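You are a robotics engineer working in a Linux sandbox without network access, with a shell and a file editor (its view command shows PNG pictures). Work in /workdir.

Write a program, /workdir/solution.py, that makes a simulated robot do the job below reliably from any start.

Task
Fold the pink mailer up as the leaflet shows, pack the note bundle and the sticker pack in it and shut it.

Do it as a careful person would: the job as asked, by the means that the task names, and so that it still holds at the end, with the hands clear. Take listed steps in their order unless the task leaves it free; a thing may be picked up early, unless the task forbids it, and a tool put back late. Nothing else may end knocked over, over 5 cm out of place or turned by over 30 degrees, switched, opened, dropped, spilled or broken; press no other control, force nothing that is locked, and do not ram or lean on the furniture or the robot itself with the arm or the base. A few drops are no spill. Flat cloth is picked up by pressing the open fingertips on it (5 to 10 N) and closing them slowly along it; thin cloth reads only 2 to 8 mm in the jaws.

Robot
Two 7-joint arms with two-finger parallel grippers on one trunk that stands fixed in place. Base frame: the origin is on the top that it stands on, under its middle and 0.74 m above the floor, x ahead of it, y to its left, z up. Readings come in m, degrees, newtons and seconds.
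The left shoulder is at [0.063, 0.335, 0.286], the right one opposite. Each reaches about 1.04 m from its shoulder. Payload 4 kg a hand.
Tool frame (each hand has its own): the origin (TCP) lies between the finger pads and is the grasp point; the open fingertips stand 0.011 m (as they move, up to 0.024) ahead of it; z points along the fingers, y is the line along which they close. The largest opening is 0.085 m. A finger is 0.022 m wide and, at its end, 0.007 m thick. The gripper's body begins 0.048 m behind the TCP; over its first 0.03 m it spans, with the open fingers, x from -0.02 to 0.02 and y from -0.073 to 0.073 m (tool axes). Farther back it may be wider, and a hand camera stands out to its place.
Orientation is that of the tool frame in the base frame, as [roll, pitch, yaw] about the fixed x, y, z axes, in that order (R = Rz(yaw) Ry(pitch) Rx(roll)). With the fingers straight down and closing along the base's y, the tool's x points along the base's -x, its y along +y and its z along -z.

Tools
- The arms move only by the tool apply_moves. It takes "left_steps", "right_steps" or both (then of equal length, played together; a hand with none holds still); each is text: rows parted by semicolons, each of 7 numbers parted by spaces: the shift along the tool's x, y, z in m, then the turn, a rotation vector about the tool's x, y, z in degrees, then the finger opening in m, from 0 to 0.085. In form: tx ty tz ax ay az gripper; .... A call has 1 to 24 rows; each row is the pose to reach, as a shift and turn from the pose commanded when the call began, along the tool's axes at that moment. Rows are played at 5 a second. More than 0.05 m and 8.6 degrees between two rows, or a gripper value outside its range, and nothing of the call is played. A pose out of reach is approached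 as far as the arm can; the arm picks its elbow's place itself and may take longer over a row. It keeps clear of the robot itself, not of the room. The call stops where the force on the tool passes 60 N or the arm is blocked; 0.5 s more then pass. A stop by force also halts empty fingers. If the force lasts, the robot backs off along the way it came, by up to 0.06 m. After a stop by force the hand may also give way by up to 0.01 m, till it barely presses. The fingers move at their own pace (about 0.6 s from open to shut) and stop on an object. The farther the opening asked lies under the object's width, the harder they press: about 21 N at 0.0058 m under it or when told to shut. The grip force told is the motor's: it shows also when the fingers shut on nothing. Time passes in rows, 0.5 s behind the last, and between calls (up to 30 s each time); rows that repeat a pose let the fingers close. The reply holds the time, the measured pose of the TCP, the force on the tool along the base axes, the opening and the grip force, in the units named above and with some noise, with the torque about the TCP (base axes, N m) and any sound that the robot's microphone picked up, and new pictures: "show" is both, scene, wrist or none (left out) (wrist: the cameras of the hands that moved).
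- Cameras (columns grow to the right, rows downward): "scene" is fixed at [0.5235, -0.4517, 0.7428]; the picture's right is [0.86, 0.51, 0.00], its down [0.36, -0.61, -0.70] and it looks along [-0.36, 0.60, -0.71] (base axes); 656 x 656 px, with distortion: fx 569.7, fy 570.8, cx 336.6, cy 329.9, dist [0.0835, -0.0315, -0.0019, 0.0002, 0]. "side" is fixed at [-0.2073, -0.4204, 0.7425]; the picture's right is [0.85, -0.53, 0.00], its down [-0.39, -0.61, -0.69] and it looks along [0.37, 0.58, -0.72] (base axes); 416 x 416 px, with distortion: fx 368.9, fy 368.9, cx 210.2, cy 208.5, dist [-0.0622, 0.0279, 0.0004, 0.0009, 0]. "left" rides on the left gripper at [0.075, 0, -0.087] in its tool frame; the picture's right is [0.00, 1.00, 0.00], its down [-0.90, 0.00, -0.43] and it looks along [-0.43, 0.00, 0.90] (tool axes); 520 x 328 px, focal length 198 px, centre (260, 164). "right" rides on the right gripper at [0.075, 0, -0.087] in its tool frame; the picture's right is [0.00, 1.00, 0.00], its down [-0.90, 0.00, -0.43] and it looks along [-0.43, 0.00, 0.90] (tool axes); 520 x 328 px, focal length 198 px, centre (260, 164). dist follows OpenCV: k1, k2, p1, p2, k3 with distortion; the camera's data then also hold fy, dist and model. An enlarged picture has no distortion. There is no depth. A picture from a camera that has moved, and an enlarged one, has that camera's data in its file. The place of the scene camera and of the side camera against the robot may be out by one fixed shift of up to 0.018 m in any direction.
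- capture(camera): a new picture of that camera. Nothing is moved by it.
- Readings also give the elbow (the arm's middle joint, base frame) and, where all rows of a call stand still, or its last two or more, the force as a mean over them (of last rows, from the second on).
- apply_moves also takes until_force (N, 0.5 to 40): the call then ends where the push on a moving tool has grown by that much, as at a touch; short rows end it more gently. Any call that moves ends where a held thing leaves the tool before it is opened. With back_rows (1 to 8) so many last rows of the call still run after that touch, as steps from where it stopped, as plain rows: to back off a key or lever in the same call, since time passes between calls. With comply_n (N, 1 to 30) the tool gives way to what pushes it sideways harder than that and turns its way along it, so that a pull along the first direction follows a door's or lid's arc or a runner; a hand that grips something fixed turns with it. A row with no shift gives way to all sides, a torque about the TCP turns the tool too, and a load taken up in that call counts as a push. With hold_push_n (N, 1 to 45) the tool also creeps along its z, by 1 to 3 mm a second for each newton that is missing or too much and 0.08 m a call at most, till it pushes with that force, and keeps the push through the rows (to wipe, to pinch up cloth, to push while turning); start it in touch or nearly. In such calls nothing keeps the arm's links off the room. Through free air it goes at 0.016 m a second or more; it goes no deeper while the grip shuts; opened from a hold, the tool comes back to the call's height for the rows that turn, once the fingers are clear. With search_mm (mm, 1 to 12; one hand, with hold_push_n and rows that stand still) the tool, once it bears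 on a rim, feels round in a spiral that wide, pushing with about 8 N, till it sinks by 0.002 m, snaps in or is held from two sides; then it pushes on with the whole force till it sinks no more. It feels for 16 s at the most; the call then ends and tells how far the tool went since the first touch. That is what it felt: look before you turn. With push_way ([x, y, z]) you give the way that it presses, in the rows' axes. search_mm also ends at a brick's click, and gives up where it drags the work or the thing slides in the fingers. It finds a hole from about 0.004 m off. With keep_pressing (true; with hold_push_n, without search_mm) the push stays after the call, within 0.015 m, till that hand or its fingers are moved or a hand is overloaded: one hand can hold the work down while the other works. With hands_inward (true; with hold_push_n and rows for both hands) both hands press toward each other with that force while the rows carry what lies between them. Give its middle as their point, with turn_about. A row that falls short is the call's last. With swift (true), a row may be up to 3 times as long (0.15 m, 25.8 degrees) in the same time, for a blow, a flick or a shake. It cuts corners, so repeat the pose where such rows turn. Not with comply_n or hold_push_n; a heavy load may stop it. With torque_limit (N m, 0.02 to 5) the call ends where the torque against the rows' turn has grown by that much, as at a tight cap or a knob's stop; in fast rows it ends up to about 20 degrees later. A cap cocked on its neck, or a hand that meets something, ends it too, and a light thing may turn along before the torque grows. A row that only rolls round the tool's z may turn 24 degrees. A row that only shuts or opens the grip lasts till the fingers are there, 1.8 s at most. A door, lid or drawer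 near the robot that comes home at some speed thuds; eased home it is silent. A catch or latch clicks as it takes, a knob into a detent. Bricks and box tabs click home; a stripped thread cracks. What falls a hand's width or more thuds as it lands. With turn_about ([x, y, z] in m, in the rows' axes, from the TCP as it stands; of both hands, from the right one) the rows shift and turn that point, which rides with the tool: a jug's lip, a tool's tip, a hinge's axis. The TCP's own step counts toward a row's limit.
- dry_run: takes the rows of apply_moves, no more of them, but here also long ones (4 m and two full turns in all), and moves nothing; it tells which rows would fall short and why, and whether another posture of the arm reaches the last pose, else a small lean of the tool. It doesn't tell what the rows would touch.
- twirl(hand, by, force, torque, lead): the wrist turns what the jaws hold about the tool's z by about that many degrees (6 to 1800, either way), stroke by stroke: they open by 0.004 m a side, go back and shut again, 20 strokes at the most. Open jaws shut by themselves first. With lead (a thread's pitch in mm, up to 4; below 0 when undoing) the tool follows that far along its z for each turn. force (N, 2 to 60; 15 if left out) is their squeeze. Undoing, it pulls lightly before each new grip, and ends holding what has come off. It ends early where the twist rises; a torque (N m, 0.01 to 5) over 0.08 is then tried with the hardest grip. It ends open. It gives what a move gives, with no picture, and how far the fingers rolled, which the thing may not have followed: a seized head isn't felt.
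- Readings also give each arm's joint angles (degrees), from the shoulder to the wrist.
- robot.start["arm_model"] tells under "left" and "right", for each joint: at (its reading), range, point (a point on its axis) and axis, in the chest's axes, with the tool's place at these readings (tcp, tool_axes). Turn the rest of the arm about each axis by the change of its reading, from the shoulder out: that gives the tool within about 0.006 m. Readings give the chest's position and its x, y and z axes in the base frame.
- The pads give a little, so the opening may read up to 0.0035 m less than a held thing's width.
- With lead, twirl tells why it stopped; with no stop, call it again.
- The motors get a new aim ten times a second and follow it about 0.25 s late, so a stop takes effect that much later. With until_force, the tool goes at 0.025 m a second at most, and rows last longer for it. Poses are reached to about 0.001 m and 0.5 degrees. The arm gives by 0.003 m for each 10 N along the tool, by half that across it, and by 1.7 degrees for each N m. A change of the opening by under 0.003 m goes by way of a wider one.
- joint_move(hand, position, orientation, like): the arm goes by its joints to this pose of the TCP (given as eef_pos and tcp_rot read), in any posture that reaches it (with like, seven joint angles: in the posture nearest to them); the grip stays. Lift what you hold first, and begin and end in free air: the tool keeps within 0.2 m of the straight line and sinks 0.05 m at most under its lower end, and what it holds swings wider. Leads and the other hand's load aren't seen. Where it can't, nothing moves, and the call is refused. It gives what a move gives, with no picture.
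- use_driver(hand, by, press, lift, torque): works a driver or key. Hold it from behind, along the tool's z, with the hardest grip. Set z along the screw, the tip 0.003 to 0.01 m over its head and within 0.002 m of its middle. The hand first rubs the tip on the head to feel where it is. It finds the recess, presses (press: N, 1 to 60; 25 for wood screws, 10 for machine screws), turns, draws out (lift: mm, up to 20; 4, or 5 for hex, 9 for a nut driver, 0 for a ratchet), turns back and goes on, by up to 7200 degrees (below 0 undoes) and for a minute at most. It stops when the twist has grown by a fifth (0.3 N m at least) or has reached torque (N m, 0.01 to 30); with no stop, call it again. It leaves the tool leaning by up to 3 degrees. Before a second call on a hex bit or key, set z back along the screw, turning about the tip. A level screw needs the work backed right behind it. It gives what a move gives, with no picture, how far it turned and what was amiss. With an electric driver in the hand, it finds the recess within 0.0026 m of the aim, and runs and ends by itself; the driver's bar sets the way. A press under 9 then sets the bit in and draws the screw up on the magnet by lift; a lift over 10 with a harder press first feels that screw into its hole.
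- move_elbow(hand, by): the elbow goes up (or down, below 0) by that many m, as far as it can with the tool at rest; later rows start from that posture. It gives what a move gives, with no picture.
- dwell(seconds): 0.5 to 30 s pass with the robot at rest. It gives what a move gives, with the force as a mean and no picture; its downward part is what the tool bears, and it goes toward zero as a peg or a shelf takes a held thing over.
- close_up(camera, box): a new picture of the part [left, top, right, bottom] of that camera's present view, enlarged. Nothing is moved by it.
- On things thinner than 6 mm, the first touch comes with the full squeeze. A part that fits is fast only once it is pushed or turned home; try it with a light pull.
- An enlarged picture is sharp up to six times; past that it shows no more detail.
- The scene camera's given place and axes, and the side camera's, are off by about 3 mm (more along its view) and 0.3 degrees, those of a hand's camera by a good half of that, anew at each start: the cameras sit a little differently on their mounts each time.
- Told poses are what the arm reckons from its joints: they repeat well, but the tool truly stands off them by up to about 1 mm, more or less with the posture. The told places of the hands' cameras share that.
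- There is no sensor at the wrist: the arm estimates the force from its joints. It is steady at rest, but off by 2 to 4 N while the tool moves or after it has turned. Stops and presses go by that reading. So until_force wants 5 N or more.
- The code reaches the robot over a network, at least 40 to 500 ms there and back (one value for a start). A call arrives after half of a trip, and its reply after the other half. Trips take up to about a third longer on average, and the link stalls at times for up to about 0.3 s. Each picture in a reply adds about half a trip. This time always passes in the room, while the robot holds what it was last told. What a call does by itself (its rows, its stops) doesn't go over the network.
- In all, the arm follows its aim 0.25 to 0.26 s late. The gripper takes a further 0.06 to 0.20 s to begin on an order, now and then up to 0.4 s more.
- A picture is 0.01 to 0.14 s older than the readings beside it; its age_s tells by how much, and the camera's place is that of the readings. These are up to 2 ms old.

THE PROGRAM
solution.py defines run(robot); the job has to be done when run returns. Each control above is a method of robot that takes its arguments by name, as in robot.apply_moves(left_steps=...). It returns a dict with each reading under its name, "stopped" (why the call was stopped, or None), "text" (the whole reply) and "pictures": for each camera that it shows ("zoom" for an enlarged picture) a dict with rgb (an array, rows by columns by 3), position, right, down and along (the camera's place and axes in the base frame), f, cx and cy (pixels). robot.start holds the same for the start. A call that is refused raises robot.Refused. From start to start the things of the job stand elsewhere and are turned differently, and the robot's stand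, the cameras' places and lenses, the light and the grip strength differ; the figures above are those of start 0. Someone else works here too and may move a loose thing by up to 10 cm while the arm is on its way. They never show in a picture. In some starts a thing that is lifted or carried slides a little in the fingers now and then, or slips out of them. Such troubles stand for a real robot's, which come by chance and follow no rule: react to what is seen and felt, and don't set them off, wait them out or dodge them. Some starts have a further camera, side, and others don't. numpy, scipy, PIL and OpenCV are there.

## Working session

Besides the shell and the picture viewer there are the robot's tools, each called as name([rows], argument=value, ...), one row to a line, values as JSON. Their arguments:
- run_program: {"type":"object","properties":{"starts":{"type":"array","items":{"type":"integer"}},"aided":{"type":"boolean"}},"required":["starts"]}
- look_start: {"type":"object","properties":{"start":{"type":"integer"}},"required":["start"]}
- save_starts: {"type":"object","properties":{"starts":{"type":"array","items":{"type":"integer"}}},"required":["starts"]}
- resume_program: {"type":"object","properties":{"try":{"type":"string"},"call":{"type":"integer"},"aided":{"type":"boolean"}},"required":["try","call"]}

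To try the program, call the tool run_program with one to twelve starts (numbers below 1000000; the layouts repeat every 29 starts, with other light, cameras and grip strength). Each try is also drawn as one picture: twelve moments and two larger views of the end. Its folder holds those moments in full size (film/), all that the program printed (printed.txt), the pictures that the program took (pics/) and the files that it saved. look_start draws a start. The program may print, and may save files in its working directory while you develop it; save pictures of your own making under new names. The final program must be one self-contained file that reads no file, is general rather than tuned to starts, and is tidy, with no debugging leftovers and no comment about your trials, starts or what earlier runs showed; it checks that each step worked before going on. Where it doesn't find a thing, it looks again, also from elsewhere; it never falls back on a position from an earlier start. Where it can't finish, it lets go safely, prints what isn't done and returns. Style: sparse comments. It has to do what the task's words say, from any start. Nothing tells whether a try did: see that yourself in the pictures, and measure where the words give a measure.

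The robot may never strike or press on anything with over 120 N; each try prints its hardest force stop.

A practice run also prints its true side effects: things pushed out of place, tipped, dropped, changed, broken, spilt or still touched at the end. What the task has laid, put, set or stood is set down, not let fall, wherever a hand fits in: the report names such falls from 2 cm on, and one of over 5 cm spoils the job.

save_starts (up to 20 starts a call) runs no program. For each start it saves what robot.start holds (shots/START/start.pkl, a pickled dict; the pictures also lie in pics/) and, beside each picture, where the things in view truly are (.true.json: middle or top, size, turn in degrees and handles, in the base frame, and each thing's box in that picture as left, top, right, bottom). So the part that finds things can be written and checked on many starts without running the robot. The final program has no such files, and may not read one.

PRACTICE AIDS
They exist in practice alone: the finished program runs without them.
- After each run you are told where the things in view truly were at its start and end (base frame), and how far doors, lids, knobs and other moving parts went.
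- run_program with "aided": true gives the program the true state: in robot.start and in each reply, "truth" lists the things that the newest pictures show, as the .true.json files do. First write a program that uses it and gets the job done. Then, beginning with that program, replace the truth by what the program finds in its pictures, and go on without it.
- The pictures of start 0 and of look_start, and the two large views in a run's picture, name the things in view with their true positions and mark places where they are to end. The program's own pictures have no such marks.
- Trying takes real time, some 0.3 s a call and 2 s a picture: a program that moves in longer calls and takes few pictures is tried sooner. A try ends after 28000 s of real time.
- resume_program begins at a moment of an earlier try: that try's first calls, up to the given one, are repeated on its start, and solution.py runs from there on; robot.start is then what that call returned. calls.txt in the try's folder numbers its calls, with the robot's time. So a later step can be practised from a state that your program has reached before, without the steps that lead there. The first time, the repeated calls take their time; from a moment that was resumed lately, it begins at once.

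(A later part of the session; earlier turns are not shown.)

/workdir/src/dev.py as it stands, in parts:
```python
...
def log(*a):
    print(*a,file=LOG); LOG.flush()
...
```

run_program(starts=[66,67,69,70,72,73], aided=true)

```text
start 66: the program ran to its end; ended at 742 s after 351 calls; force stops 0; side effects: none; picture: runs/061_start66/film.png
truly, at the start (base frame, m): pink mailer middle [0.133, -0.003, 0.001], turned -99.0 degrees; note bundle middle [0.285, 0.257, 0.009], turned -114.0 degrees; pink mailer inside top [0.137, -0.003, 0.002], turned -99.0 degrees; sticker pack middle [0.201, -0.226, 0.009], turned 29.0 degrees; leaflet middle [0.507, 0.084, 0.133], turned -84.0 degrees; pink mailer left lid wing middle [0.316, 0.069, 0.001], turned to 0.0 degrees (shut 90.0, open 0.0); pink mailer left back ear middle [0.231, 0.091, 0.001], turned to 0.0 degrees (shut 90.0, open 0.0); pink mailer tuck flap middle [0.378, -0.041, 0.001], turned to -0.0 degrees (shut 90.0, open 0.0); pink mailer right lid wing middle [0.285, -0.127, 0.001], turned to 0.0 degrees (shut 90.0, open 0.0); pink mailer left inner wall middle [0.16, 0.171, 0.001], turned to 0.0 degrees (shut 90.0, open 0.0); pink mailer lid middle [0.299, -0.029, 0.001], turned to -0.0 degrees (shut 90.0, open 0.0); pink mailer left wall top middle [0.155, 0.141, 0.001], turned to 0.0 degrees (shut 90.0, open 0.0); pink mailer left outer wall middle [0.151, 0.111, 0.001], turned to -0.0 degrees (shut 90.0, open 0.0); pink mailer back wall middle [0.216, -0.016, 0.001], turned to -0.0 degrees (shut 90.0, open 0.0); pink mailer right back ear middle [0.198, -0.122, 0.001], turned to 0.0 degrees (shut 90.0, open 0.0)
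truly, at the end (base frame, m): pink mailer middle [0.211, -0.005, 0.001], turned 94.0 degrees; note bundle middle [0.212, -0.045, 0.011], turned 5.0 degrees; pink mailer inside top [0.207, -0.006, 0.002], turned 94.0 degrees; sticker pack middle [0.208, 0.025, 0.011], turned 5.0 degrees; pink mailer left wall top middle [0.217, -0.089, 0.058], turned to 88.5 degrees (shut 90.0, open 0.0); pink mailer right wall top middle [0.204, 0.078, 0.058], turned to 92.5 degrees (shut 90.0, open 0.0); pink mailer left front ear middle [0.25, -0.086, 0.029], turned to 89.5 degrees (shut 90.0, open 0.0); pink mailer left lid wing middle [0.213, -0.083, 0.035], turned to 88.4 degrees (shut 90.0, open 0.0); pink mailer right front ear middle [0.237, 0.081, 0.029], turned to 89.5 degrees (shut 90.0, open 0.0); pink mailer left outer wall middle [0.217, -0.091, 0.03], turned to 89.5 degrees (shut 90.0, open 0.0); pink mailer left inner wall middle [0.217, -0.086, 0.03], turned to 91.3 degrees (shut 90.0, open 0.0); pink mailer right lid wing middle [0.202, 0.073, 0.035], turned to 87.7 degrees (shut 90.0, open 0.0); pink mailer right outer wall middle [0.204, 0.081, 0.03], turned to 89.5 degrees (shut 90.0, open 0.0); pink mailer right inner wall middle [0.205, 0.076, 0.03], turned to 87.9 degrees (shut 90.0, open 0.0); pink mailer left back ear middle [0.184, -0.091, 0.029], turned to 89.5 degrees (shut 90.0, open 0.0); pink mailer lid middle [0.206, -0.006, 0.057], turned to 94.6 degrees (shut 90.0, open 0.0)
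truly, parts that move: pink mailer left lid wing turns from 90 (shut) to 0 (open) degrees: 0 at the start, 0 to 92.5 on the way, 88.4 at the end; pink mailer left back ear turns from 90 (shut) to 0 (open) degrees: 0 at the start, -12 to 155.2 on the way, 89.5 at the end; pink mailer tuck flap turns from 90 (shut) to 0 (open) degrees: -0 at the start, -0 to 106.6 on the way, 84.3 at the end; pink mailer right lid wing turns from 90 (shut) to 0 (open) degrees: 0 at the start, 0 to 91.4 on the way, 87.7 at the end; pink mailer left inner wall turns from 90 (shut) to 0 (open) degrees: 0 at the start, 0 to 134.2 on the way, 91.3 at the end; pink mailer lid turns from 90 (shut) to 0 (open) degrees: -0 at the start, -46.7 to 94.7 on the way, 94.6 at the end; pink mailer left wall top turns from 90 (shut) to 0 (open) degrees: 0 at the start, 0 to 89.9 on the way, 88.5 at the end; pink mailer left outer wall turns from 90 (shut) to 0 (open) degrees: -0 at the start, -0 to 90.5 on the way, 89.5 at the end

start 67: the program ran to its end; ended at 659 s after 311 calls; force stops 0; side effects: none; picture: runs/061_start67/film.png
truly, at the start (base frame, m): pink mailer middle [0.158, 0.135, 0.001], turned 51.0 degrees; note bundle middle [0.036, -0.139, 0.009], turned -117.0 degrees; pink mailer inside top [0.154, 0.138, 0.002], turned 51.0 degrees; sticker pack middle [0.167, 0.364, 0.009], turned -114.0 degrees; pink mailer front wall middle [0.223, 0.083, 0.001], turned to 0.0 degrees (shut 90.0, open 0.0); pink mailer right front ear middle [0.29, 0.168, 0.001], turned to -0.0 degrees (shut 90.0, open 0.0); pink mailer left front ear middle [0.155, -0.001, 0.001], turned to -0.0 degrees (shut 90.0, open 0.0); pink mailer right outer wall middle [0.229,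 0.225, 0.001], turned to -0.0 degrees (shut 90.0, open 0.0); pink mailer right wall top middle [0.248, 0.249, 0.001], turned to 0.0 degrees (shut 90.0, open 0.0); pink mailer right inner wall middle [0.267, 0.272, 0.001], turned to 0.0 degrees (shut 90.0, open 0.0); pink mailer left outer wall middle [0.086, 0.046, 0.001], turned to -0.0 degrees (shut 90.0, open 0.0); pink mailer left wall top middle [0.067, 0.022, 0.001], turned to 0.0 degrees (shut 90.0, open 0.0); pink mailer left inner wall middle [0.048, -0.002, 0.001], turned to 0.0 degrees (shut 90.0, open 0.0); pink mailer back wall middle [0.091, 0.188, 0.001], turned to -0.0 degrees (shut 90.0, open 0.0); pink mailer right back ear middle [0.16, 0.271, 0.001], turned to 0.0 degrees (shut 90.0, open 0.0); pink mailer left back ear middle [0.025, 0.102, 0.001], turned to 0.0 degrees (shut 90.0, open 0.0)
truly, at the end (base frame, m): pink mailer middle [0.21, -0.003, 0.001], turned 92.0 degrees; note bundle middle [0.211, 0.036, 0.011], turned 3.0 degrees; sticker pack middle [0.211, -0.036, 0.011], turned -174.0 degrees; pink mailer left wall top middle [0.213, -0.086, 0.058], turned to 90.3 degrees (shut 90.0, open 0.0); pink mailer right wall top middle [0.207, 0.081, 0.058], turned to 93.6 degrees (shut 90.0, open 0.0); pink mailer left front ear middle [0.246, -0.085, 0.03], turned to 89.5 degrees (shut 90.0, open 0.0); pink mailer right front ear middle [0.24, 0.082, 0.03], turned to 89.5 degrees (shut 90.0, open 0.0); pink mailer left lid wing middle [0.208, -0.081, 0.035], turned to 88.3 degrees (shut 90.0, open 0.0); pink mailer left outer wall middle [0.213, -0.089, 0.03], turned to 89.5 degrees (shut 90.0, open 0.0); pink mailer left inner wall middle [0.213, -0.084, 0.03], turned to 89.6 degrees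 (shut 90.0, open 0.0); pink mailer right lid wing middle [0.202, 0.076, 0.035], turned to 87.7 degrees (shut 90.0, open 0.0); pink mailer right outer wall middle [0.206, 0.083, 0.03], turned to 89.5 degrees (shut 90.0, open 0.0); pink mailer right inner wall middle [0.207, 0.079, 0.03], turned to 86.9 degrees (shut 90.0, open 0.0); pink mailer left back ear middle [0.179, -0.087, 0.03], turned to 89.5 degrees (shut 90.0, open 0.0); pink mailer right back ear middle [0.173, 0.08, 0.03], turned to 89.5 degrees (shut 90.0, open 0.0); pink mailer lid middle [0.204, -0.003, 0.057], turned to 96.4 degrees (shut 90.0, open 0.0)
truly, parts that move: pink mailer front wall turns from 90 (shut) to 0 (open) degrees: 0 at the start, 0 to 145.6 on the way, 86.2 at the end; pink mailer right front ear turns from 90 (shut) to 0 (open) degrees: -0 at the start, -18 to 155.6 on the way, 89.5 at the end; pink mailer left front ear turns from 90 (shut) to 0 (open) degrees: -0 at the start, -18 to 158.7 on the way, 89.5 at the end; pink mailer right outer wall turns from 90 (shut) to 0 (open) degrees: -0 at the start, -0 to 90.5 on the way, 89.5 at the end; pink mailer right wall top turns from 90 (shut) to 0 (open) degrees: 0 at the start, 0 to 93.8 on the way, 93.6 at the end; pink mailer right inner wall turns from 90 (shut) to 0 (open) degrees: 0 at the start, 0 to 124.2 on the way, 86.9 at the end; pink mailer left outer wall turns from 90 (shut) to 0 (open) degrees: -0 at the start, -0 to 90.5 on the way, 89.5 at the end; pink mailer left wall top turns from 90 (shut) to 0 (open) degrees: 0 at the start, 0 to 90.8 on the way, 90.3 at the end

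start 69: the program ran to its end; ended at 101 s after 54 calls; force stops 0; side effects: none; picture: runs/061_start69/film.png
truly, at the start (base frame, m): pink mailer middle [0.132, -0.033, 0.001], turned -88.0 degrees; note bundle middle [0.121, 0.209, 0.01], turned 95.0 degrees; pink mailer inside top [0.136, -0.033, 0.002], turned -88.0 degrees; sticker pack middle [0.21, -0.363, 0.009], turned -60.0 degrees; leaflet middle [0.506, -0.063, 0.133], turned -85.0 degrees; pink mailer tuck flap middle [0.38, -0.023, 0.001], turned to -0.0 degrees (shut 90.0, open 0.0); pink mailer left lid wing middle [0.297, 0.072, 0.001], turned to 0.0 degrees (shut 90.0, open 0.0); pink mailer lid middle [0.299, -0.026, 0.001], turned to -0.0 degrees (shut 90.0, open 0.0); pink mailer right lid wing middle [0.305, -0.125, 0.001], turned to 0.0 degrees (shut 90.0, open 0.0); pink mailer left back ear middle [0.21, 0.078, 0.001], turned to 0.0 degrees (shut 90.0, open 0.0); pink mailer back wall middle [0.216, -0.03, 0.001], turned to 0.0 degrees (shut 90.0, open 0.0)
truly, at the end (base frame, m): pink mailer middle [0.132, -0.033, 0.001], turned -88.0 degrees; note bundle middle [0.121, 0.209, 0.01], turned 95.0 degrees; pink mailer inside top [0.136, -0.033, 0.002], turned -88.0 degrees; sticker pack middle [0.21, -0.363, 0.009], turned -60.0 degrees; pink mailer right lid wing middle [0.305, -0.125, 0.001], turned to 0.0 degrees (shut 90.0, open 0.0); pink mailer right back ear middle [0.219, -0.138, 0.001], turned to 0.0 degrees (shut 90.0, open 0.0); pink mailer left lid wing middle [0.297, 0.072, 0.001], turned to 0.0 degrees (shut 90.0, open 0.0); pink mailer left back ear middle [0.21, 0.078, 0.001], turned to 0.0 degrees (shut 90.0, open 0.0); pink mailer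 lid middle [0.299, -0.026, 0.001], turned to -0.0 degrees (shut 90.0, open 0.0); pink mailer back wall middle [0.216, -0.03, 0.001], turned to 0.0 degrees (shut 90.0, open 0.0); pink mailer right outer wall middle [0.136, -0.148, 0.001], turned to 0.0 degrees (shut 90.0, open 0.0); pink mailer right wall top middle [0.138, -0.178, 0.001], turned to 0.0 degrees (shut 90.0, open 0.0); pink mailer right inner wall middle [0.139, -0.209, 0.001], turned to 0.0 degrees (shut 90.0, open 0.0); pink mailer left inner wall middle [0.124, 0.142, 0.001], turned to -0.0 degrees (shut 90.0, open 0.0); pink mailer left wall top middle [0.126, 0.112, 0.001], turned to -0.0 degrees (shut 90.0, open 0.0); leaflet middle [0.506, -0.063, 0.133], turned -85.0 degrees
truly, parts that move: pink mailer tuck flap turns from 90 (shut) to 0 (open) degrees: -0 at the start, -0 to -0 on the way, -0 at the end; pink mailer left lid wing turns from 90 (shut) to 0 (open) degrees: 0 at the start, 0 to 0 on the way, 0 at the end; pink mailer lid turns from 90 (shut) to 0 (open) degrees: -0 at the start, -0 to -0 on the way, -0 at the end; pink mailer right lid wing turns from 90 (shut) to 0 (open) degrees: 0 at the start, 0 to 0 on the way, 0 at the end; pink mailer left back ear turns from 90 (shut) to 0 (open) degrees: 0 at the start, 0 to 0 on the way, 0 at the end; pink mailer back wall turns from 90 (shut) to 0 (open) degrees: 0 at the start, 0 to 0 on the way, 0 at the end; pink mailer right back ear turns from 90 (shut) to 0 (open) degrees: 0 at the start, 0 to 0 on the way, 0 at the end; pink mailer right inner wall turns from 90 (shut) to 0 (open) degrees: 0 at the start, 0 to 0 on the way, 0 at the end

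start 70: the program ran to its end; ended at 621 s after 270 calls; force stops 0; side effects: none; picture: runs/061_start70/film.png
truly, at the start (base frame, m): pink mailer middle [0.189, -0.017, 0.001], turned 66.0 degrees; note bundle middle [0.193, -0.307, 0.009], turned -119.0 degrees; pink mailer inside top [0.185, -0.015, 0.002], turned 66.0 degrees; sticker pack middle [0.177, 0.257, 0.009], turned 144.0 degrees; pink mailer right front ear middle [0.308, 0.049, 0.001], turned to -0.0 degrees (shut 90.0, open 0.0); pink mailer right inner wall middle [0.259, 0.144, 0.001], turned to 0.0 degrees (shut 90.0, open 0.0); pink mailer right wall top middle [0.247, 0.117, 0.001], turned to 0.0 degrees (shut 90.0, open 0.0); pink mailer right outer wall middle [0.235, 0.088, 0.001], turned to -0.0 degrees (shut 90.0, open 0.0); pink mailer front wall middle [0.266, -0.05, 0.001], turned to 0.0 degrees (shut 90.0, open 0.0); pink mailer right back ear middle [0.156, 0.115, 0.001], turned to 0.0 degrees (shut 90.0, open 0.0); pink mailer left front ear middle [0.222, -0.149, 0.001], turned to -0.0 degrees (shut 90.0, open 0.0); pink mailer back wall middle [0.112, 0.017, 0.001], turned to -0.0 degrees (shut 90.0, open 0.0); slotted wall middle [0.222, -0.545, 0.044], turned 90.0 degrees
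truly, at the end (base frame, m): pink mailer middle [0.203, 0.001, 0.001], turned 89.0 degrees; note bundle middle [0.199, -0.033, 0.011], turned -180.0 degrees; pink mailer inside top [0.199, 0.002, 0.002], turned 89.0 degrees; sticker pack middle [0.204, 0.035, 0.011], turned -179.0 degrees; pink mailer right wall top middle [0.203, 0.085, 0.058], turned to 95.1 degrees (shut 90.0, open 0.0); pink mailer left wall top middle [0.202, -0.082, 0.058], turned to 91.4 degrees (shut 90.0, open 0.0); pink mailer right front ear middle [0.236, 0.085, 0.029], turned to 89.5 degrees (shut 90.0, open 0.0); pink mailer left front ear middle [0.234, -0.082, 0.029], turned to 89.5 degrees (shut 90.0, open 0.0); pink mailer right lid wing middle [0.203, 0.08, 0.036], turned to 87.7 degrees (shut 90.0, open 0.0); pink mailer left lid wing middle [0.201, -0.077, 0.036], turned to 88.3 degrees (shut 90.0, open 0.0); pink mailer right outer wall middle [0.203, 0.088, 0.03], turned to 89.6 degrees (shut 90.0, open 0.0); pink mailer right inner wall middle [0.203, 0.083, 0.03], turned to 85.3 degrees (shut 90.0, open 0.0); pink mailer left outer wall middle [0.202, -0.085, 0.03], turned to 89.5 degrees (shut 90.0, open 0.0); pink mailer left inner wall middle [0.202, -0.08, 0.03], turned to 88.4 degrees (shut 90.0, open 0.0); pink mailer right back ear middle [0.172, 0.085, 0.028], turned to 89.5 degrees (shut 90.0, open 0.0); pink mailer left back ear middle [0.17, -0.082, 0.028], turned to 89.5 degrees (shut 90.0, open 0.0)
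truly, parts that move: pink mailer right front ear turns from 90 (shut) to 0 (open) degrees: -0 at the start, -25.8 to 153.9 on the way, 89.5 at the end; pink mailer right inner wall turns from 90 (shut) to 0 (open) degrees: 0 at the start, 0 to 128.7 on the way, 85.3 at the end; pink mailer right wall top turns from 90 (shut) to 0 (open) degrees: 0 at the start, 0 to 95.4 on the way, 95.1 at the end; pink mailer right outer wall turns from 90 (shut) to 0 (open) degrees: -0 at the start, -0.2 to 90.5 on the way, 89.6 at the end; pink mailer front wall turns from 90 (shut) to 0 (open) degrees: 0 at the start, 0 to 148.2 on the way, 87.7 at the end; pink mailer right back ear turns from 90 (shut) to 0 (open) degrees: 0 at the start, -12.4 to 154.5 on the way, 89.5 at the end; pink mailer left front ear turns from 90 (shut) to 0 (open) degrees: -0 at the start, -25.8 to 155.9 on the way, 89.5 at the end; pink mailer back wall turns from 90 (shut) to 0 (open) degrees: -0 at the start, -0 to 143.9 on the way, 89.1 at the end

start 72: the program ran to its end; ended at 651 s after 326 calls; force stops 0; side effects: none; picture: runs/061_start72/film.png
truly, at the start (base frame, m): pink mailer middle [0.192, 0.043, 0.001], turned 91.0 degrees; note bundle middle [0.097, -0.192, 0.009], turned -105.0 degrees; pink mailer inside top [0.188, 0.043, 0.002], turned 91.0 degrees; sticker pack middle [0.293, 0.305, 0.009], turned 49.0 degrees; pink mailer right front ear middle [0.272, 0.153, 0.001], turned to -0.0 degrees (shut 90.0, open 0.0); pink mailer left front ear middle [0.276, -0.063, 0.001], turned to -0.0 degrees (shut 90.0, open 0.0); pink mailer front wall middle [0.276, 0.045, 0.001], turned to 0.0 degrees (shut 90.0, open 0.0); pink mailer right inner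 wall middle [0.188, 0.219, 0.001], turned to 0.0 degrees (shut 90.0, open 0.0); pink mailer right wall top middle [0.189, 0.189, 0.001], turned to 0.0 degrees (shut 90.0, open 0.0); pink mailer right outer wall middle [0.189, 0.158, 0.001], turned to -0.0 degrees (shut 90.0, open 0.0); pink mailer left outer wall middle [0.194, -0.071, 0.001], turned to -0.0 degrees (shut 90.0, open 0.0); pink mailer left wall top middle [0.194, -0.102, 0.001], turned to 0.0 degrees (shut 90.0, open 0.0); pink mailer left inner wall middle [0.195, -0.132, 0.001], turned to 0.0 degrees (shut 90.0, open 0.0); pink mailer left back ear middle [0.111, -0.066, 0.001], turned to 0.0 degrees (shut 90.0, open 0.0); pink mailer right back ear middle [0.107, 0.15, 0.001], turned to 0.0 degrees (shut 90.0, open 0.0); pink mailer back wall middle [0.107, 0.042, 0.001], turned to -0.0 degrees (shut 90.0, open 0.0)
truly, at the end (base frame, m): pink mailer middle [0.205, 0.001, 0.001], turned 90.0 degrees; note bundle middle [0.197, -0.033, 0.011], turned 180.0 degrees; pink mailer inside top [0.201, 0.001, 0.002], turned 90.0 degrees; sticker pack middle [0.209, 0.034, 0.011], turned 179.0 degrees; pink mailer right wall top middle [0.206, 0.085, 0.058], turned to 93.8 degrees (shut 90.0, open 0.0); pink mailer left wall top middle [0.205, -0.083, 0.058], turned to 88.5 degrees (shut 90.0, open 0.0); pink mailer left front ear middle [0.238, -0.083, 0.029], turned to 89.5 degrees (shut 90.0, open 0.0); pink mailer right front ear middle [0.239, 0.084, 0.029], turned to 89.5 degrees (shut 90.0, open 0.0); pink mailer right lid wing middle [0.201, 0.079, 0.035], turned to 87.7 degrees (shut 90.0, open 0.0); pink mailer left lid wing middle [0.2, -0.077, 0.035], turned to 88.5 degrees (shut 90.0,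 open 0.0); pink mailer right outer wall middle [0.206, 0.087, 0.03], turned to 89.5 degrees (shut 90.0, open 0.0); pink mailer left outer wall middle [0.205, -0.085, 0.03], turned to 89.5 degrees (shut 90.0, open 0.0); pink mailer left inner wall middle [0.205, -0.08, 0.03], turned to 91.1 degrees (shut 90.0, open 0.0); pink mailer right inner wall middle [0.206, 0.082, 0.03], turned to 86.6 degrees (shut 90.0, open 0.0); pink mailer right back ear middle [0.172, 0.085, 0.03], turned to 89.5 degrees (shut 90.0, open 0.0); pink mailer left back ear middle [0.171, -0.083, 0.03], turned to 89.5 degrees (shut 90.0, open 0.0)
truly, parts that move: pink mailer right front ear turns from 90 (shut) to 0 (open) degrees: -0 at the start, -20.7 to 154.4 on the way, 89.5 at the end; pink mailer left front ear turns from 90 (shut) to 0 (open) degrees: -0 at the start, -20.7 to 156.6 on the way, 89.5 at the end; pink mailer front wall turns from 90 (shut) to 0 (open) degrees: 0 at the start, 0 to 146.5 on the way, 86.8 at the end; pink mailer right inner wall turns from 90 (shut) to 0 (open) degrees: 0 at the start, 0 to 125 on the way, 86.6 at the end; pink mailer right wall top turns from 90 (shut) to 0 (open) degrees: 0 at the start, -0.7 to 94 on the way, 93.8 at the end; pink mailer right outer wall turns from 90 (shut) to 0 (open) degrees: -0 at the start, -0.2 to 90.5 on the way, 89.5 at the end; pink mailer left outer wall turns from 90 (shut) to 0 (open) degrees: -0 at the start, -0 to 90.6 on the way, 89.5 at the end; pink mailer left wall top turns from 90 (shut) to 0 (open) degrees: 0 at the start, 0 to 89.6 on the way, 88.5 at the end

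start 73: the program ran to its end; ended at 567 s after 255 calls; force stops 0; side effects: none; picture: runs/061_start73/film.png
truly, at the start (base frame, m): pink mailer middle [0.167, 0.068, 0.001], turned 69.0 degrees; note bundle middle [0.256, -0.279, 0.009], turned -100.0 degrees; pink mailer inside top [0.163, 0.069, 0.002], turned 69.0 degrees; sticker pack middle [0.22, 0.334, 0.009], turned 118.0 degrees; pink mailer front wall middle [0.246, 0.037, 0.001], turned to 0.0 degrees (shut 90.0, open 0.0); pink mailer left front ear middle [0.205, -0.063, 0.001], turned to -0.0 degrees (shut 90.0, open 0.0); pink mailer right front ear middle [0.284, 0.138, 0.001], turned to -0.0 degrees (shut 90.0, open 0.0); pink mailer right inner wall middle [0.231, 0.231, 0.001], turned to 0.0 degrees (shut 90.0, open 0.0); pink mailer right wall top middle [0.22, 0.203, 0.001], turned to 0.0 degrees (shut 90.0, open 0.0); pink mailer left outer wall middle [0.126, -0.039, 0.001], turned to -0.0 degrees (shut 90.0, open 0.0); pink mailer right outer wall middle [0.209, 0.174, 0.001], turned to -0.0 degrees (shut 90.0, open 0.0); pink mailer left wall top middle [0.114, -0.068, 0.001], turned to 0.0 degrees (shut 90.0, open 0.0); pink mailer left inner wall middle [0.103, -0.096, 0.001], turned to 0.0 degrees (shut 90.0, open 0.0); pink mailer back wall middle [0.088, 0.098, 0.001], turned to -0.0 degrees (shut 90.0, open 0.0); pink mailer left back ear middle [0.051, -0.003, 0.001], turned to 0.0 degrees (shut 90.0, open 0.0); pink mailer right back ear middle [0.129, 0.198, 0.001], turned to 0.0 degrees (shut 90.0, open 0.0)
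truly, at the end (base frame, m): pink mailer middle [0.22, 0.001, 0.001], turned 90.0 degrees; note bundle middle [0.256, -0.279, 0.009], turned -100.0 degrees; pink mailer inside top [0.216, 0.001, 0.002], turned 90.0 degrees; sticker pack middle [0.221, 0.4, 0.009], turned 90.0 degrees; pink mailer left wall top middle [0.22, -0.083, 0.058], turned to 90.2 degrees (shut 90.0, open 0.0); pink mailer right wall top middle [0.22, 0.085, 0.058], turned to 89.8 degrees (shut 90.0, open 0.0); pink mailer left lid wing middle [0.137, -0.098, 0.109], turned to 0.1 degrees (shut 90.0, open 0.0); pink mailer right lid wing middle [0.136, 0.099, 0.109], turned to 0.1 degrees (shut 90.0, open 0.0); pink mailer left front ear middle [0.253, -0.083, 0.029], turned to 89.5 degrees (shut 90.0, open 0.0); pink mailer right front ear middle [0.252, 0.084, 0.029], turned to 89.5 degrees (shut 90.0, open 0.0); pink mailer left outer wall middle [0.22, -0.085, 0.03], turned to 89.5 degrees (shut 90.0, open 0.0); pink mailer right outer wall middle [0.22, 0.087, 0.03], turned to 89.5 degrees (shut 90.0, open 0.0); pink mailer left inner wall middle [0.22, -0.08, 0.03], turned to 89.1 degrees (shut 90.0, open 0.0); pink mailer right inner wall middle [0.22, 0.082, 0.03], turned to 89.4 degrees (shut 90.0, open 0.0); pink mailer left back ear middle [0.187, -0.083, 0.029], turned to 89.5 degrees (shut 90.0, open 0.0); pink mailer right back ear middle [0.187, 0.084, 0.029], turned to 89.5 degrees (shut 90.0, open 0.0)
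truly, parts that move: pink mailer front wall turns from 90 (shut) to 0 (open) degrees: 0 at the start, 0 to 147.7 on the way, 87.6 at the end; pink mailer left front ear turns from 90 (shut) to 0 (open) degrees: -0 at the start, -24.4 to 153.6 on the way, 89.5 at the end; pink mailer right front ear turns from 90 (shut) to 0 (open) degrees: -0 at the start, -24.4 to 154.1 on the way, 89.5 at the end; pink mailer right inner wall turns from 90 (shut) to 0 (open) degrees: 0 at the start, 0 to 123.9 on the way, 89.4 at the end; pink mailer right wall top turns from 90 (shut) to 0 (open) degrees: 0 at the start, -0.2 to 90 on the way, 89.8 at the end; pink mailer left outer wall turns from 90 (shut) to 0 (open) degrees: -0 at the start, -0 to 90.6 on the way, 89.5 at the end; pink mailer right outer wall turns from 90 (shut) to 0 (open) degrees: -0 at the start, -0.2 to 90.3 on the way, 89.5 at the end; pink mailer left wall top turns from 90 (shut) to 0 (open) degrees: 0 at the start, 0 to 90.3 on the way, 90.2 at the end
```

```bash
cd /workdir; cat > tmp/sum.sh <<'E'
#!/bin/bash
# one line of steps per try, plus troubles
for R in /workdir/runs/$1*; do echo "## $(basename $R): $(grep '^==' $R/log.txt | sed -E 's/ t[0-9]+$//; s/== //; s/ the / /g; s/([a-z]{1,3})[a-z]*/\1/g' | awk '{printf "%s%s ",$1,toupper(substr($2,1,1))}') latches $(grep -c ' latch ' $R/log.txt)"; grep -E 'While|Stuck|DONE|Trace|Error|UNSEEN|LOST|thud|tilt' $R/log.txt | sed -E 's/\[ +/[/g; s/  +/ /g' | cut -c1-${W:-170} | uniq | head -${N:-8}; done
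E
chmod +x tmp/sum.sh; tmp/sum.sh 061
```

```text
## 061_start66: finF movN finN movS turB raiF briB raiB briM folI folI locR locL pacN pacS lowL tucI tucI tucI tucI tucI  latches 4
20 SEE (133 -3 -99) [0.3 -0.9 0.1] 0.96 nLOST s[-2 -1 -1]
Stuck could not tuck in the flap
## 061_start67: finF movS raiF briB raiB briM folI folI locR locL pacN pacS lowL tucI tucI tucI tucI tucI  latches 5
Stuck could not tuck in the flap
## 061_start69: finF movN movN movN movN movN  latches 0
While trying to move the note bundle out of the way: it has moved.
28 SEE (132 -33 -88) [0.4 0.6 -0. ] 0.93 nLOST s[1 -1 -1]
While trying to move the note bundle out of the way: it has moved.
37 SEE (132 -33 -88) [0.3 0.6 0. ] 0.93 nLOST s[1 -1 -1]
While trying to move the note bundle out of the way: it has moved.
46 SEE (132 -33 -88) [0. 0.5 -0. ] 0.93 nLOST s[1 -1 -1]
While trying to move the note bundle out of the way: it has moved.
Stuck could not move the note bundle out of the way
## 061_start70: finF movS raiF briB raiB raiB briM folI folI locR locL pacN pacS lowL tucI  latches 2
DONE
## 061_start72: finF movN movS raiF briB raiB briM folI folI locR locL pacN pacS lowL tucI tucI tucI tucI tucI  latches 5
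Stuck could not tuck in the flap
## 061_start73: finF movS raiF raiF raiF briB raiB briM folI folI locR locL pacN pacN pacN pacN pacN  latches 3
While trying to raise the front wall: a hand fell short of its place.
While trying to pack the note bundle: it has moved.
220 SEE (220 1 90) [1.4 3.5 0.2] 0.87 nLOST s[-4 0 3]
While trying to pack the note bundle: it has moved.
229 SEE (220 1 90) [1.8 1. 0.4] 0.91 nLOST s[-4 0 3]
While trying to pack the note bundle: it has moved.
238 SEE (220 1 90) [1.6 -0.4 0.2] 0.88 nLOST s[-4 0 3]
While trying to pack the note bundle: it has moved.
```

```bash
cd /workdir && wc -l src/*.py && cat src/70_job.py
```

```text
  130 src/10_math.py
   84 src/20_body.py
  104 src/30_card.py
  194 src/40_arms.py
  351 src/50_sight.py
  204 src/60_paths.py
   79 src/65_choose.py
  417 src/70_job.py
   96 src/dev.py
 1659 total
# ---------------------------------------------------------------- the job

TRIES = 5
ALL_TRIES = 45
CREASE_TIME = 14
LIFT_SLIP = 1.2
LID = ['lid', 'flap', ('wing', 1), ('wing', -1)]


def side_wall(side):
    return {(name, side): 90 for name in ('outer', 'rim', 'inner', 'front ear', 'back ear')}


class Job(Tracker):
    def __init__(self, robot):
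        super().__init__()
        self.robot = robot
        self.arms = Arms(robot)
        self.clicks = {1: [], -1: []}
        self.spurned = []

    def steps(self):
        """Each step's name, whether it is done, and the way to do it."""
        for name in ITEMS:
            yield 'find the ' + name, name not in self.missing(), partial(self.inspect, name)
            yield 'move the %s out of the way' % name, self.is_clear(name), partial(self.clear_away, name)
        yield 'turn the blank', self.frame.yaw > -40 or self.angle('front') > RAISED, self.turn_blank
        yield 'raise the front wall', self.angle('front') > RAISED, self.raise_front_wall
        yield ('bring the back wall within reach', self.angle('back') > RAISED or self.frame.offset(BACK_SPOT) < 16,
               partial(self.carry_blank, BACK_SPOT, FLAT_LANE))
        yield 'raise the back wall', self.angle('back') > RAISED, self.raise_back_wall
        yield ('bring the mailer between the hands', self.gape() < 70 or self.frame.offset(WORK_SPOT) < 16,
               partial(self.carry_blank, WORK_SPOT, RAISED_LANE))
        for side, word in SIDES:
            yield 'fold in the %s ears' % word, self.ears_are_in(side), partial(self.fold_ears, side)
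        for side, word in SIDES[::-1]:
            yield 'lock the %s side wall' % word, ('outer', side) in self.locked, partial(self.roll_side, side)
        for name in ITEMS:
            yield 'pack the ' + name, name in self.packed, partial(self.pack, name)
        yield 'lower the lid with its wings inside', self.lid_is_down(), self.lower_lid
        yield 'tuck in the flap', self.flap_is_in() and self.gape() < 4, self.tuck_flap

    def undone(self):
        if not self.frame:
            return [('find the flat mailer', self.survey)]
        return [(what, act) for what, done, act in self.steps() if not done]

    def work(self):
        """Do the first step that is not seen to be done, till there is none."""
        tried = []
        while undone := self.undone():
            what, act = undone[0]
            if tried[-TRIES:] == [what] * TRIES or len(tried) == ALL_TRIES:
                raise Stuck('could not ' + what)
            tried.append(what)
            self.attempt(what, act)

    def attempt(self, what, act):
        try:
            if act():
                return
        except Trouble as trouble:
            print('While trying to %s: %s.' % (what, trouble))
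            self.let_go()
        if self.frame:
            self.inspect()
            self.note_locks()

    def is_clear(self, name):
        if name not in self.items or all(('outer', side) in self.locked for side in (1, -1)):
            return True
        return gap(item_balls(name, self.items[name]), sweep(self.frame, self.angles)) > (0 if self.angles else 0.004)

    def ears_are_in(self, side):
        return min(self.angle(('front ear', side)), self.angle(('back ear', side))) > 50 or self.angle(('outer', side)) > 30

    def lid_is_down(self):
        return self.gape() < 48 and min(self.angle(('wing', side)) for side in (1, -1)) > 70

    def flap_is_in(self):
        _, y, z = self.flap_edge()
        return y > -64 and z < 50 and self.lid_is_down()

    def note_locks(self):
        """A side wall is locked once it stays upright after both tabs clicked, or after being pressed home again."""
        for side, clicks in self.clicks.items():
            if self.angle(('outer', side)) < 78:
                clicks.clear()
            elif sum(clicks) >= 2 or len(clicks) >= 2:
                self.angles.update(side_wall(side))
                self.locked.update(side_wall(side))

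    def obstacles(self, but=None):
        return [card_balls(self.frame, self.angles)] + [item_balls(*item) for item in self.items.items() if item[0] != but]

    def travel(self, goals, floor=0.035, but=None):
        self.arms.travel(goals, self.obstacles(but) if self.frame else [], floor)

    def views(self):
        body = np.vstack([FIXTURES] + [arm_balls(hand, self.arms.measured(hand)) for hand in HANDS])
        return [View(camera, self.robot.capture(camera=camera)['pictures'][camera], body, mount)
                for camera, mount in self.mounts.items()]

    def survey(self):
        views = []
        for poses in (*SURVEY, REST, AWAY):
            self.travel(poses, 0.2)
            views = views[-3:] + self.views()
            if len(views) > 3 and self.discover(views):
                return True
        raise Stuck('the flat mailer is nowhere to be seen')

    def inspect(self, wanted=None):
        """Look at the work, and from further places till the mailer and the wanted item are in sight."""
        views = []
        for poses in (REST, *SURVEY, AWAY, FAR):
            try:
                self.travel(poses, 0.08)
            except Trouble:
                self.let_go()
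            views += self.views()
            if self.track(views) and wanted not in self.missing():
                return True
        raise Stuck('the %s is nowhere to be seen' % (wanted or 'mailer'))

    def confirm(self):
        """See that the mailer still lies where the step was planned."""
        planned = self.frame
        self.track(self.views())
        if self.frame.offset(planned) > 8:
            raise Trouble('the mailer has moved')
        self.frame = planned

    def arrive(self, goals):
        self.travel(goals)
        self.confirm()

    def let_go(self):
        """Set down what is held and draw both hands back."""
        arms = self.arms
        arms.resync(HANDS)
        if arms.laden and arms.measured(arms.laden).width > 0.038:
            pose = arms.aim[arms.laden]
            with suppress(Trouble):
                arms.move({arms.laden: pose.raised(8 - pose.tip[2] / MM)}, step=8, until_force=10)
        arms.laden = None
        for hand in HANDS:
            pose = arms.measured(hand)
            if pose.tip[2] < 0.16:
                pose = pose.opened(min(85, pose.width / MM + 12))
                with suppress(Trouble):
                    arms.move({hand: [pose, pose, pose.backed(70)]}, step=15)

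    def pin(self, hand, ready, hold, approach=()):
        way = approach or [hold.raised(12)]
        self.arrive({hand: ready, OTHER[hand]: way[0]})
        if approach:
            self.arms.move({OTHER[hand]: way[1:]}, step=20)
        self.arms.move({hand: ready, OTHER[hand]: hold.pressing(30)}, step=6)
        self.check('pinned')
        if abs(self.arms.measured(OTHER[hand]).tip[2] - hold.tip[2] - 0.001) > 0.005:
            raise Trouble('the holding finger met something else than the card')
        self.arms.anchor(OTHER[hand], 36)

    def turn_blank(self):
        """Turn the flat blank between two fingertips, till its front wall is clear of the robot."""
        frames = glide(self.frame, FRONT_SPOT, FLAT_LANE)
        self.arrive({hand: peg(hand, self.frame, 7).raised(15) for hand in HANDS})
        self.arms.move({hand: [peg(hand, self.frame, 7), peg(hand, self.frame)] for hand in HANDS}, step=4)
        self.check('pegs')
        self.arms.move({hand: [peg(hand, frame) for frame in frames] for hand in HANDS}, step=6)
        self.check('turned')
        self.frame = FRONT_SPOT
        self.arms.move({hand: [peg(hand, FRONT_SPOT, 4), peg(hand, FRONT_SPOT, 4).raised(30)] for hand in HANDS})

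    def carry_blank(self, spot, lane):
        arms = self.arms
        hand, path = choose_carry(glide(self.frame, spot, lane))
        top = self.frame.at((0, -56.3 * cos(self.angle('front')), 0)) - self.frame.at((0, 0, 0))
        over = path[0].opened(36).shifted(0.7 * top)
        self.arrive({hand: over.raised(42), OTHER[hand]: AWAY[OTHER[hand]]})
        arms.move({hand: [over, path[0].opened(20), path[0]]}, step=25, hold=3)
        self.check('grip')
        if arms.measured(hand).width < 0.0008:
            raise Trouble('the fingers missed the front wall')
        arms.move({hand: path[1:]}, step=20)
        self.check('carried')
        self.frame = spot
        arms.grip({hand: 25})
        arms.move({hand: path[-1].opened(25).raised(45)})

    def raise_front_wall(self):
        arms = self.arms
        hand, hold, (ready, lift, under, fold, leave) = choose_front_wall(self.frame)
        self.pin(hand, ready, hold)
        self.expect({'front': 80, ('front ear', 1): -5, ('front ear', -1): -5})
        arms.move({hand: lift}, step=5)
        self.check('lift')
        arms.move({hand: under}, step=20)
        arms.move({hand: fold})
        arms.wait(CREASE_TIME)
        self.check('over')
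        arms.move({hand: leave})
        arms.move({OTHER[hand]: hold.raised(25)})

    def raise_back_wall(self):
        arms = self.arms
        ready, lift, scoop, fold, leave = back_wall_paths(self.frame)
        *approach, hold = (self.frame.pose(tip, -90, (24, -16)) for tip in ((10, -4, 80), (2, -4, 18), (1, -9, 5.5), (0, -28, 5), (0, -28, 2.5)))
        self.pin('left', ready, hold, approach)
        self.expect({'back': 82, 'lid': -22, 'flap': 16, 'front': 82, ('back ear', 1): -5, ('back ear', -1): -5})
        arms.move({'left': lift}, step=5)
        self.check('lift')
        arms.move({'left': scoop}, step=20, hold=15)
        self.check('scoop')
        arms.move({'left': fold[:7]}, step=15)
        self.check('behind')
        arms.move({'left': fold[7:]}, step=15)
        arms.wait(CREASE_TIME)
        self.check('over')
        arms.move({'left': leave[:-2]}, step=5)
        arms.move({'left': leave[-2:]}, step=20)
        arms.move({'right': [hold.raised(12), *approach[1::-1]]}, step=20)

    def fold_ears(self, side):
        arms, hand = self.arms, HANDS[side < 0]
        hold = base_hold(self.frame, side)
        ready, fold, leave = front_ear_paths(self.frame, side)
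        self.pin(hand, ready, hold)
        self.expect({('front ear', side): 78, ('back ear', side): 78})
        arms.move({hand: fold}, hold=15)
        self.check('ear')
        arms.move({hand: leave}, step=8)
        behind, fold, leave = back_ear_paths(self.frame, side)
        arms.move({hand: behind}, step=25)
        arms.move({hand: fold}, step=15, hold=15)
        self.check('ear')
        arms.move({hand: leave}, step=8)
        arms.move({OTHER[hand]: hold.raised(25)})

    def roll_side(self, side):
        arms, hand = self.arms, HANDS[side < 0]
        hold = base_hold(self.frame, side)
        ready, lift, under, roll, _ = side_wall_paths(self.frame, side)
        strokes = squaring_path(self.frame, side)
        raised = self.angle(('outer', side)) > 30
        self.pin(hand, roll[2] if raised else strokes[0], hold)
        if not raised:
            arms.move({hand: strokes}, step=10)
            self.check('squared')
            if self.angle(('inner', side)) + self.angle(('outer', side)) < 15:
                arms.move({hand: [ready.raised(60), ready]})
                self.expect({('inner', side): 28})
                arms.move({hand: lift}, step=5)
                self.check('lift')
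                self.frame = self.frame.within(-side * LIFT_SLIP, 0, 0)
            arms.move({hand: under[0].raised(30)}, step=20)
            self.confirm()
            if self.angle(('inner', side)) + self.angle(('outer', side)) < 15:
                raise Trouble('its edge did not come up')
        _, _, under, roll, over = side_wall_paths(self.frame, side)
        self.expect(side_wall(side))
        arms.move({hand: roll[2:] if raised else under + roll}, step=10)
        arms.move({hand: over}, step=6)
        self.check('roll')
        presses, leave = latch_paths(self.frame, side)
        arms.clicks = 0
        if not self.locked:
            arms.move({OTHER[hand]: ear_hold_path(self.frame, side)}, step=10)
            self.check('earhold')
        for poised, pressed in presses:
            arms.move({hand: poised}, step=8, hold=3)
            arms.move({hand: pressed}, step=4, hold=3)
            self.check('latch')
            if arms.clicks >= 2:
                break
        arms.move({hand: leave}, step=15)
        self.clicks[side].append(arms.clicks)
        arms.move({OTHER[hand]: arms.aim[OTHER[hand]].raised(33)})

    def choose_grasp(self, name, turns, targets, clearance):
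        around = np.vstack(self.obstacles(name))
        for grasp in grasps(name, self.items[name], turns, targets, around[around[:, 2] > 0.004]):
            obstacles = [FIXTURES, around, arm_balls(OTHER[grasp.hand], grasp.wait)]
            if (all(rows_between(grasp.pick, pose, 0.02) > 1 for pose in self.spurned) and self.arms.route(
                    grasp.hand, grasp.pick.raised(25), grasp.put.raised(clearance), obstacles, 0.035, True)[0] < 0.004):
                return grasp

    def move_item(self, name, grasp, clearance):
        def check_hold():
            if abs(arms.measured(hand).width / MM - width) > 4.5:
                raise Trouble('it is not in the fingers')

        arms, planned = self.arms, self.items[name]
        hand, width, pick, put, wait = grasp
        self.handled = name
        try:
            self.arrive({hand: pick.opened(80).backed(50), OTHER[hand]: wait})
            place = self.items.get(name)
            if not place or place.offset(planned, 0) > 10 or abs(wrap(2 * (place.yaw - planned.yaw))) > 16:
                raise Trouble('it has moved')
            pick = pick.shifted((place.x - planned.x, place.y - planned.y, 0))
            arms.move({hand: [pick.opened(width + 24).backed(25), pick.opened(width + 20)]}, step=10)
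        except OutOfReach:
            self.spurned.append(grasp.pick)
            raise
        self.handled = name
        arms.grip({hand: width - 14}, hold=2)
        self.check('gripped')
        check_hold()
        arms.laden = hand
        arms.move({hand: pick.opened(width - 14).raised(25)}, step=8)
        check_hold()
        self.travel({hand: put.opened(width - 14).raised(clearance)}, but=name)
        self.check('carried')
        check_hold()
        if arms.move({hand: put.opened(width - 14).raised(-1)}, step=5, until_force=12):
            if arms.aim[hand].p[2] - put.p[2] > 0.012:
                arms.move({hand: put.opened(width - 14).raised(clearance)}, step=10)
                self.travel({hand: pick.opened(width - 14).raised(25)}, but=name)
                raise Trouble('it met something on the way down')
        self.check('down')
        arms.laden = None
        arms.grip({hand: width + 7}, hold=2)
        self.items[name] = Frame(*put.tip[:2], heading(put.R[:, 0]) + 90 * (width != ITEMS[name][1]))
        arms.move({hand: put.opened(width + 7).backed(clearance + 10)}, step=12)

    def clear_away(self, name):
        place, others = self.items[name], np.vstack(self.obstacles(name))
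        others = others[others[:, 2] > 0.004]
        busy, targets = sweep(self.frame, self.angles), []
        for x, y in product(np.arange(0.14, 0.33, 0.02), np.arange(-0.46, 0.47, 0.02)):
            if abs(y) > 0.22 and gap(np.array([[x, y, 0, 0.045]]), np.vstack([busy, others])) > 0:
                for yaw in range(0, 180, 30):
                    spot = Frame(x, y, yaw)
                    balls = item_balls(name, spot)
                    if gap(balls, busy) > 0.016 and gap(balls, others) > 0.025 and self.is_bare(name, spot):
                        targets += [(spot.within(0, 0, turn), 0, 0, others, np.hypot(x - place.x, y - place.y) / 2)
                                    for turn in (0, 180)]
        grasp = self.choose_grasp(name, (0, 90, 180, 270), sorted(targets, key=lambda target: target[-1]), 28)
        if not grasp:
            raise Stuck('no hand has room to move the ' + name)
        self.move_item(name, grasp, 28)

    def pack(self, name):
        lid = card_balls(self.frame, self.angles, LID)
        targets = [(self.frame.within(half * 33, 4, turn * 90), half * turn * 12, THICK, lid, 0)
                   for half, turn in product((1, -1), (1, -1)) if all(half * place.x <= 0 for place in self.packed.values())]
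        grasp = self.choose_grasp(name, (0, 180), targets, 78)
        if grasp:
            self.move_item(name, grasp, 78)
        else:
            self.clear_away(name)

    def lower_lid(self):
        def both(*stages):
            return {hand: [wing_grip(frame.within(0, 20 * np.clip((82 - stage[0]) / 38, 0, 1), 0), SIGN[hand], *stage)
                           for stage in stages] for hand in HANDS}

        def leave_wing(hand):
            arms.grip({hand: 28})
            out = arms.aim[hand].shifted(0.04 * (Z - arms.aim[hand].R[:, 2]) / 1.85)
            arms.move({hand: [out, out.shifted(Y * 0.075 * SIGN[hand])]}, step=20)

        arms, frame, gape = self.arms, self.frame, self.gape()
        self.arrive({hand: poses[0].raised(45) for hand, poses in both((gape, 0, 64, -8)).items()})
        arms.move(both((gape, 0, 64, -8), (gape, 0, 24, -8)))
        self.check('astride')
        arms.move(both(*[(g, 0, width, -8) for g, width in np.linspace((gape, 17), (82, 0), 4)]), step=5, hold=2)
        self.check('upright')
        if min(arms.measured(hand).width for hand in HANDS) < 0.0008:
            raise Trouble('the fingers missed a wing')
        arms.move(both(*[(82, wing, 0) for wing in range(8, 97, 8)], *[(g, 92, 0) for g in np.linspace(80, 44, 8)]))
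        self.check('lowered')
        self.frame = frame.within(0, 20, 0)
        self.expect({'lid': 48, 'flap': 16, ('wing', 1): 88, ('wing', -1): 88})
        hold, press = lid_paths(self.frame)
        leave_wing('right')
        self.travel({'right': hold[0]})
        arms.move({'right': hold}, step=8)
        self.check('top')
        leave_wing('left')
        self.check('out')
        arms.move({'right': press}, step=6, hold=15)
        self.check('pressed')
        self.angles['lid'] = 82
        arms.move({'right': press[-1].raised(40)}, step=10)

    def tuck_flap(self):
        arms, hold = self.arms, rim_hold(self.frame)
        self.pin('right', flap_crease_paths(self.frame, 0)[0], hold)
        if self.angle('flap') < 42:
            _, push, leave = flap_crease_paths(self.frame, self.flap_edge()[2])
            self.expect({'lid': 53, 'flap': 60})
            arms.move({'right': push}, step=5, hold=12)
            self.check('creased')
            arms.move({'right': leave}, step=6)
            self.arrive({'right': tuck_paths(self.frame, 42, 60)[0][0].raised(30)})
            if self.angle('flap') < 42:
                raise Trouble('the flap did not take a crease')
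        fold, shut = tuck_paths(self.frame, self.gape(), self.angle('flap'))
        tuck = shut if self.flap_is_in() else fold + shut
        self.travel({'right': tuck[0].raised(30)})
        self.expect({'lid': 91, 'flap': 88})
        arms.move({'right': tuck}, step=5, hold=15)
        self.check('shut')
        arms.move({'right': tuck[-1].raised(40), 'left': hold.raised(30)}, step=10)


def run(robot):
    job = Job(robot)
    try:
        job.work()
        print('The mailer is folded, packed and shut.')
    except Stuck as reason:
        job.let_go()
        print('Stopped: %s. Not done: %s.' % (reason, '; '.join(what for what, _ in job.undone())))
```

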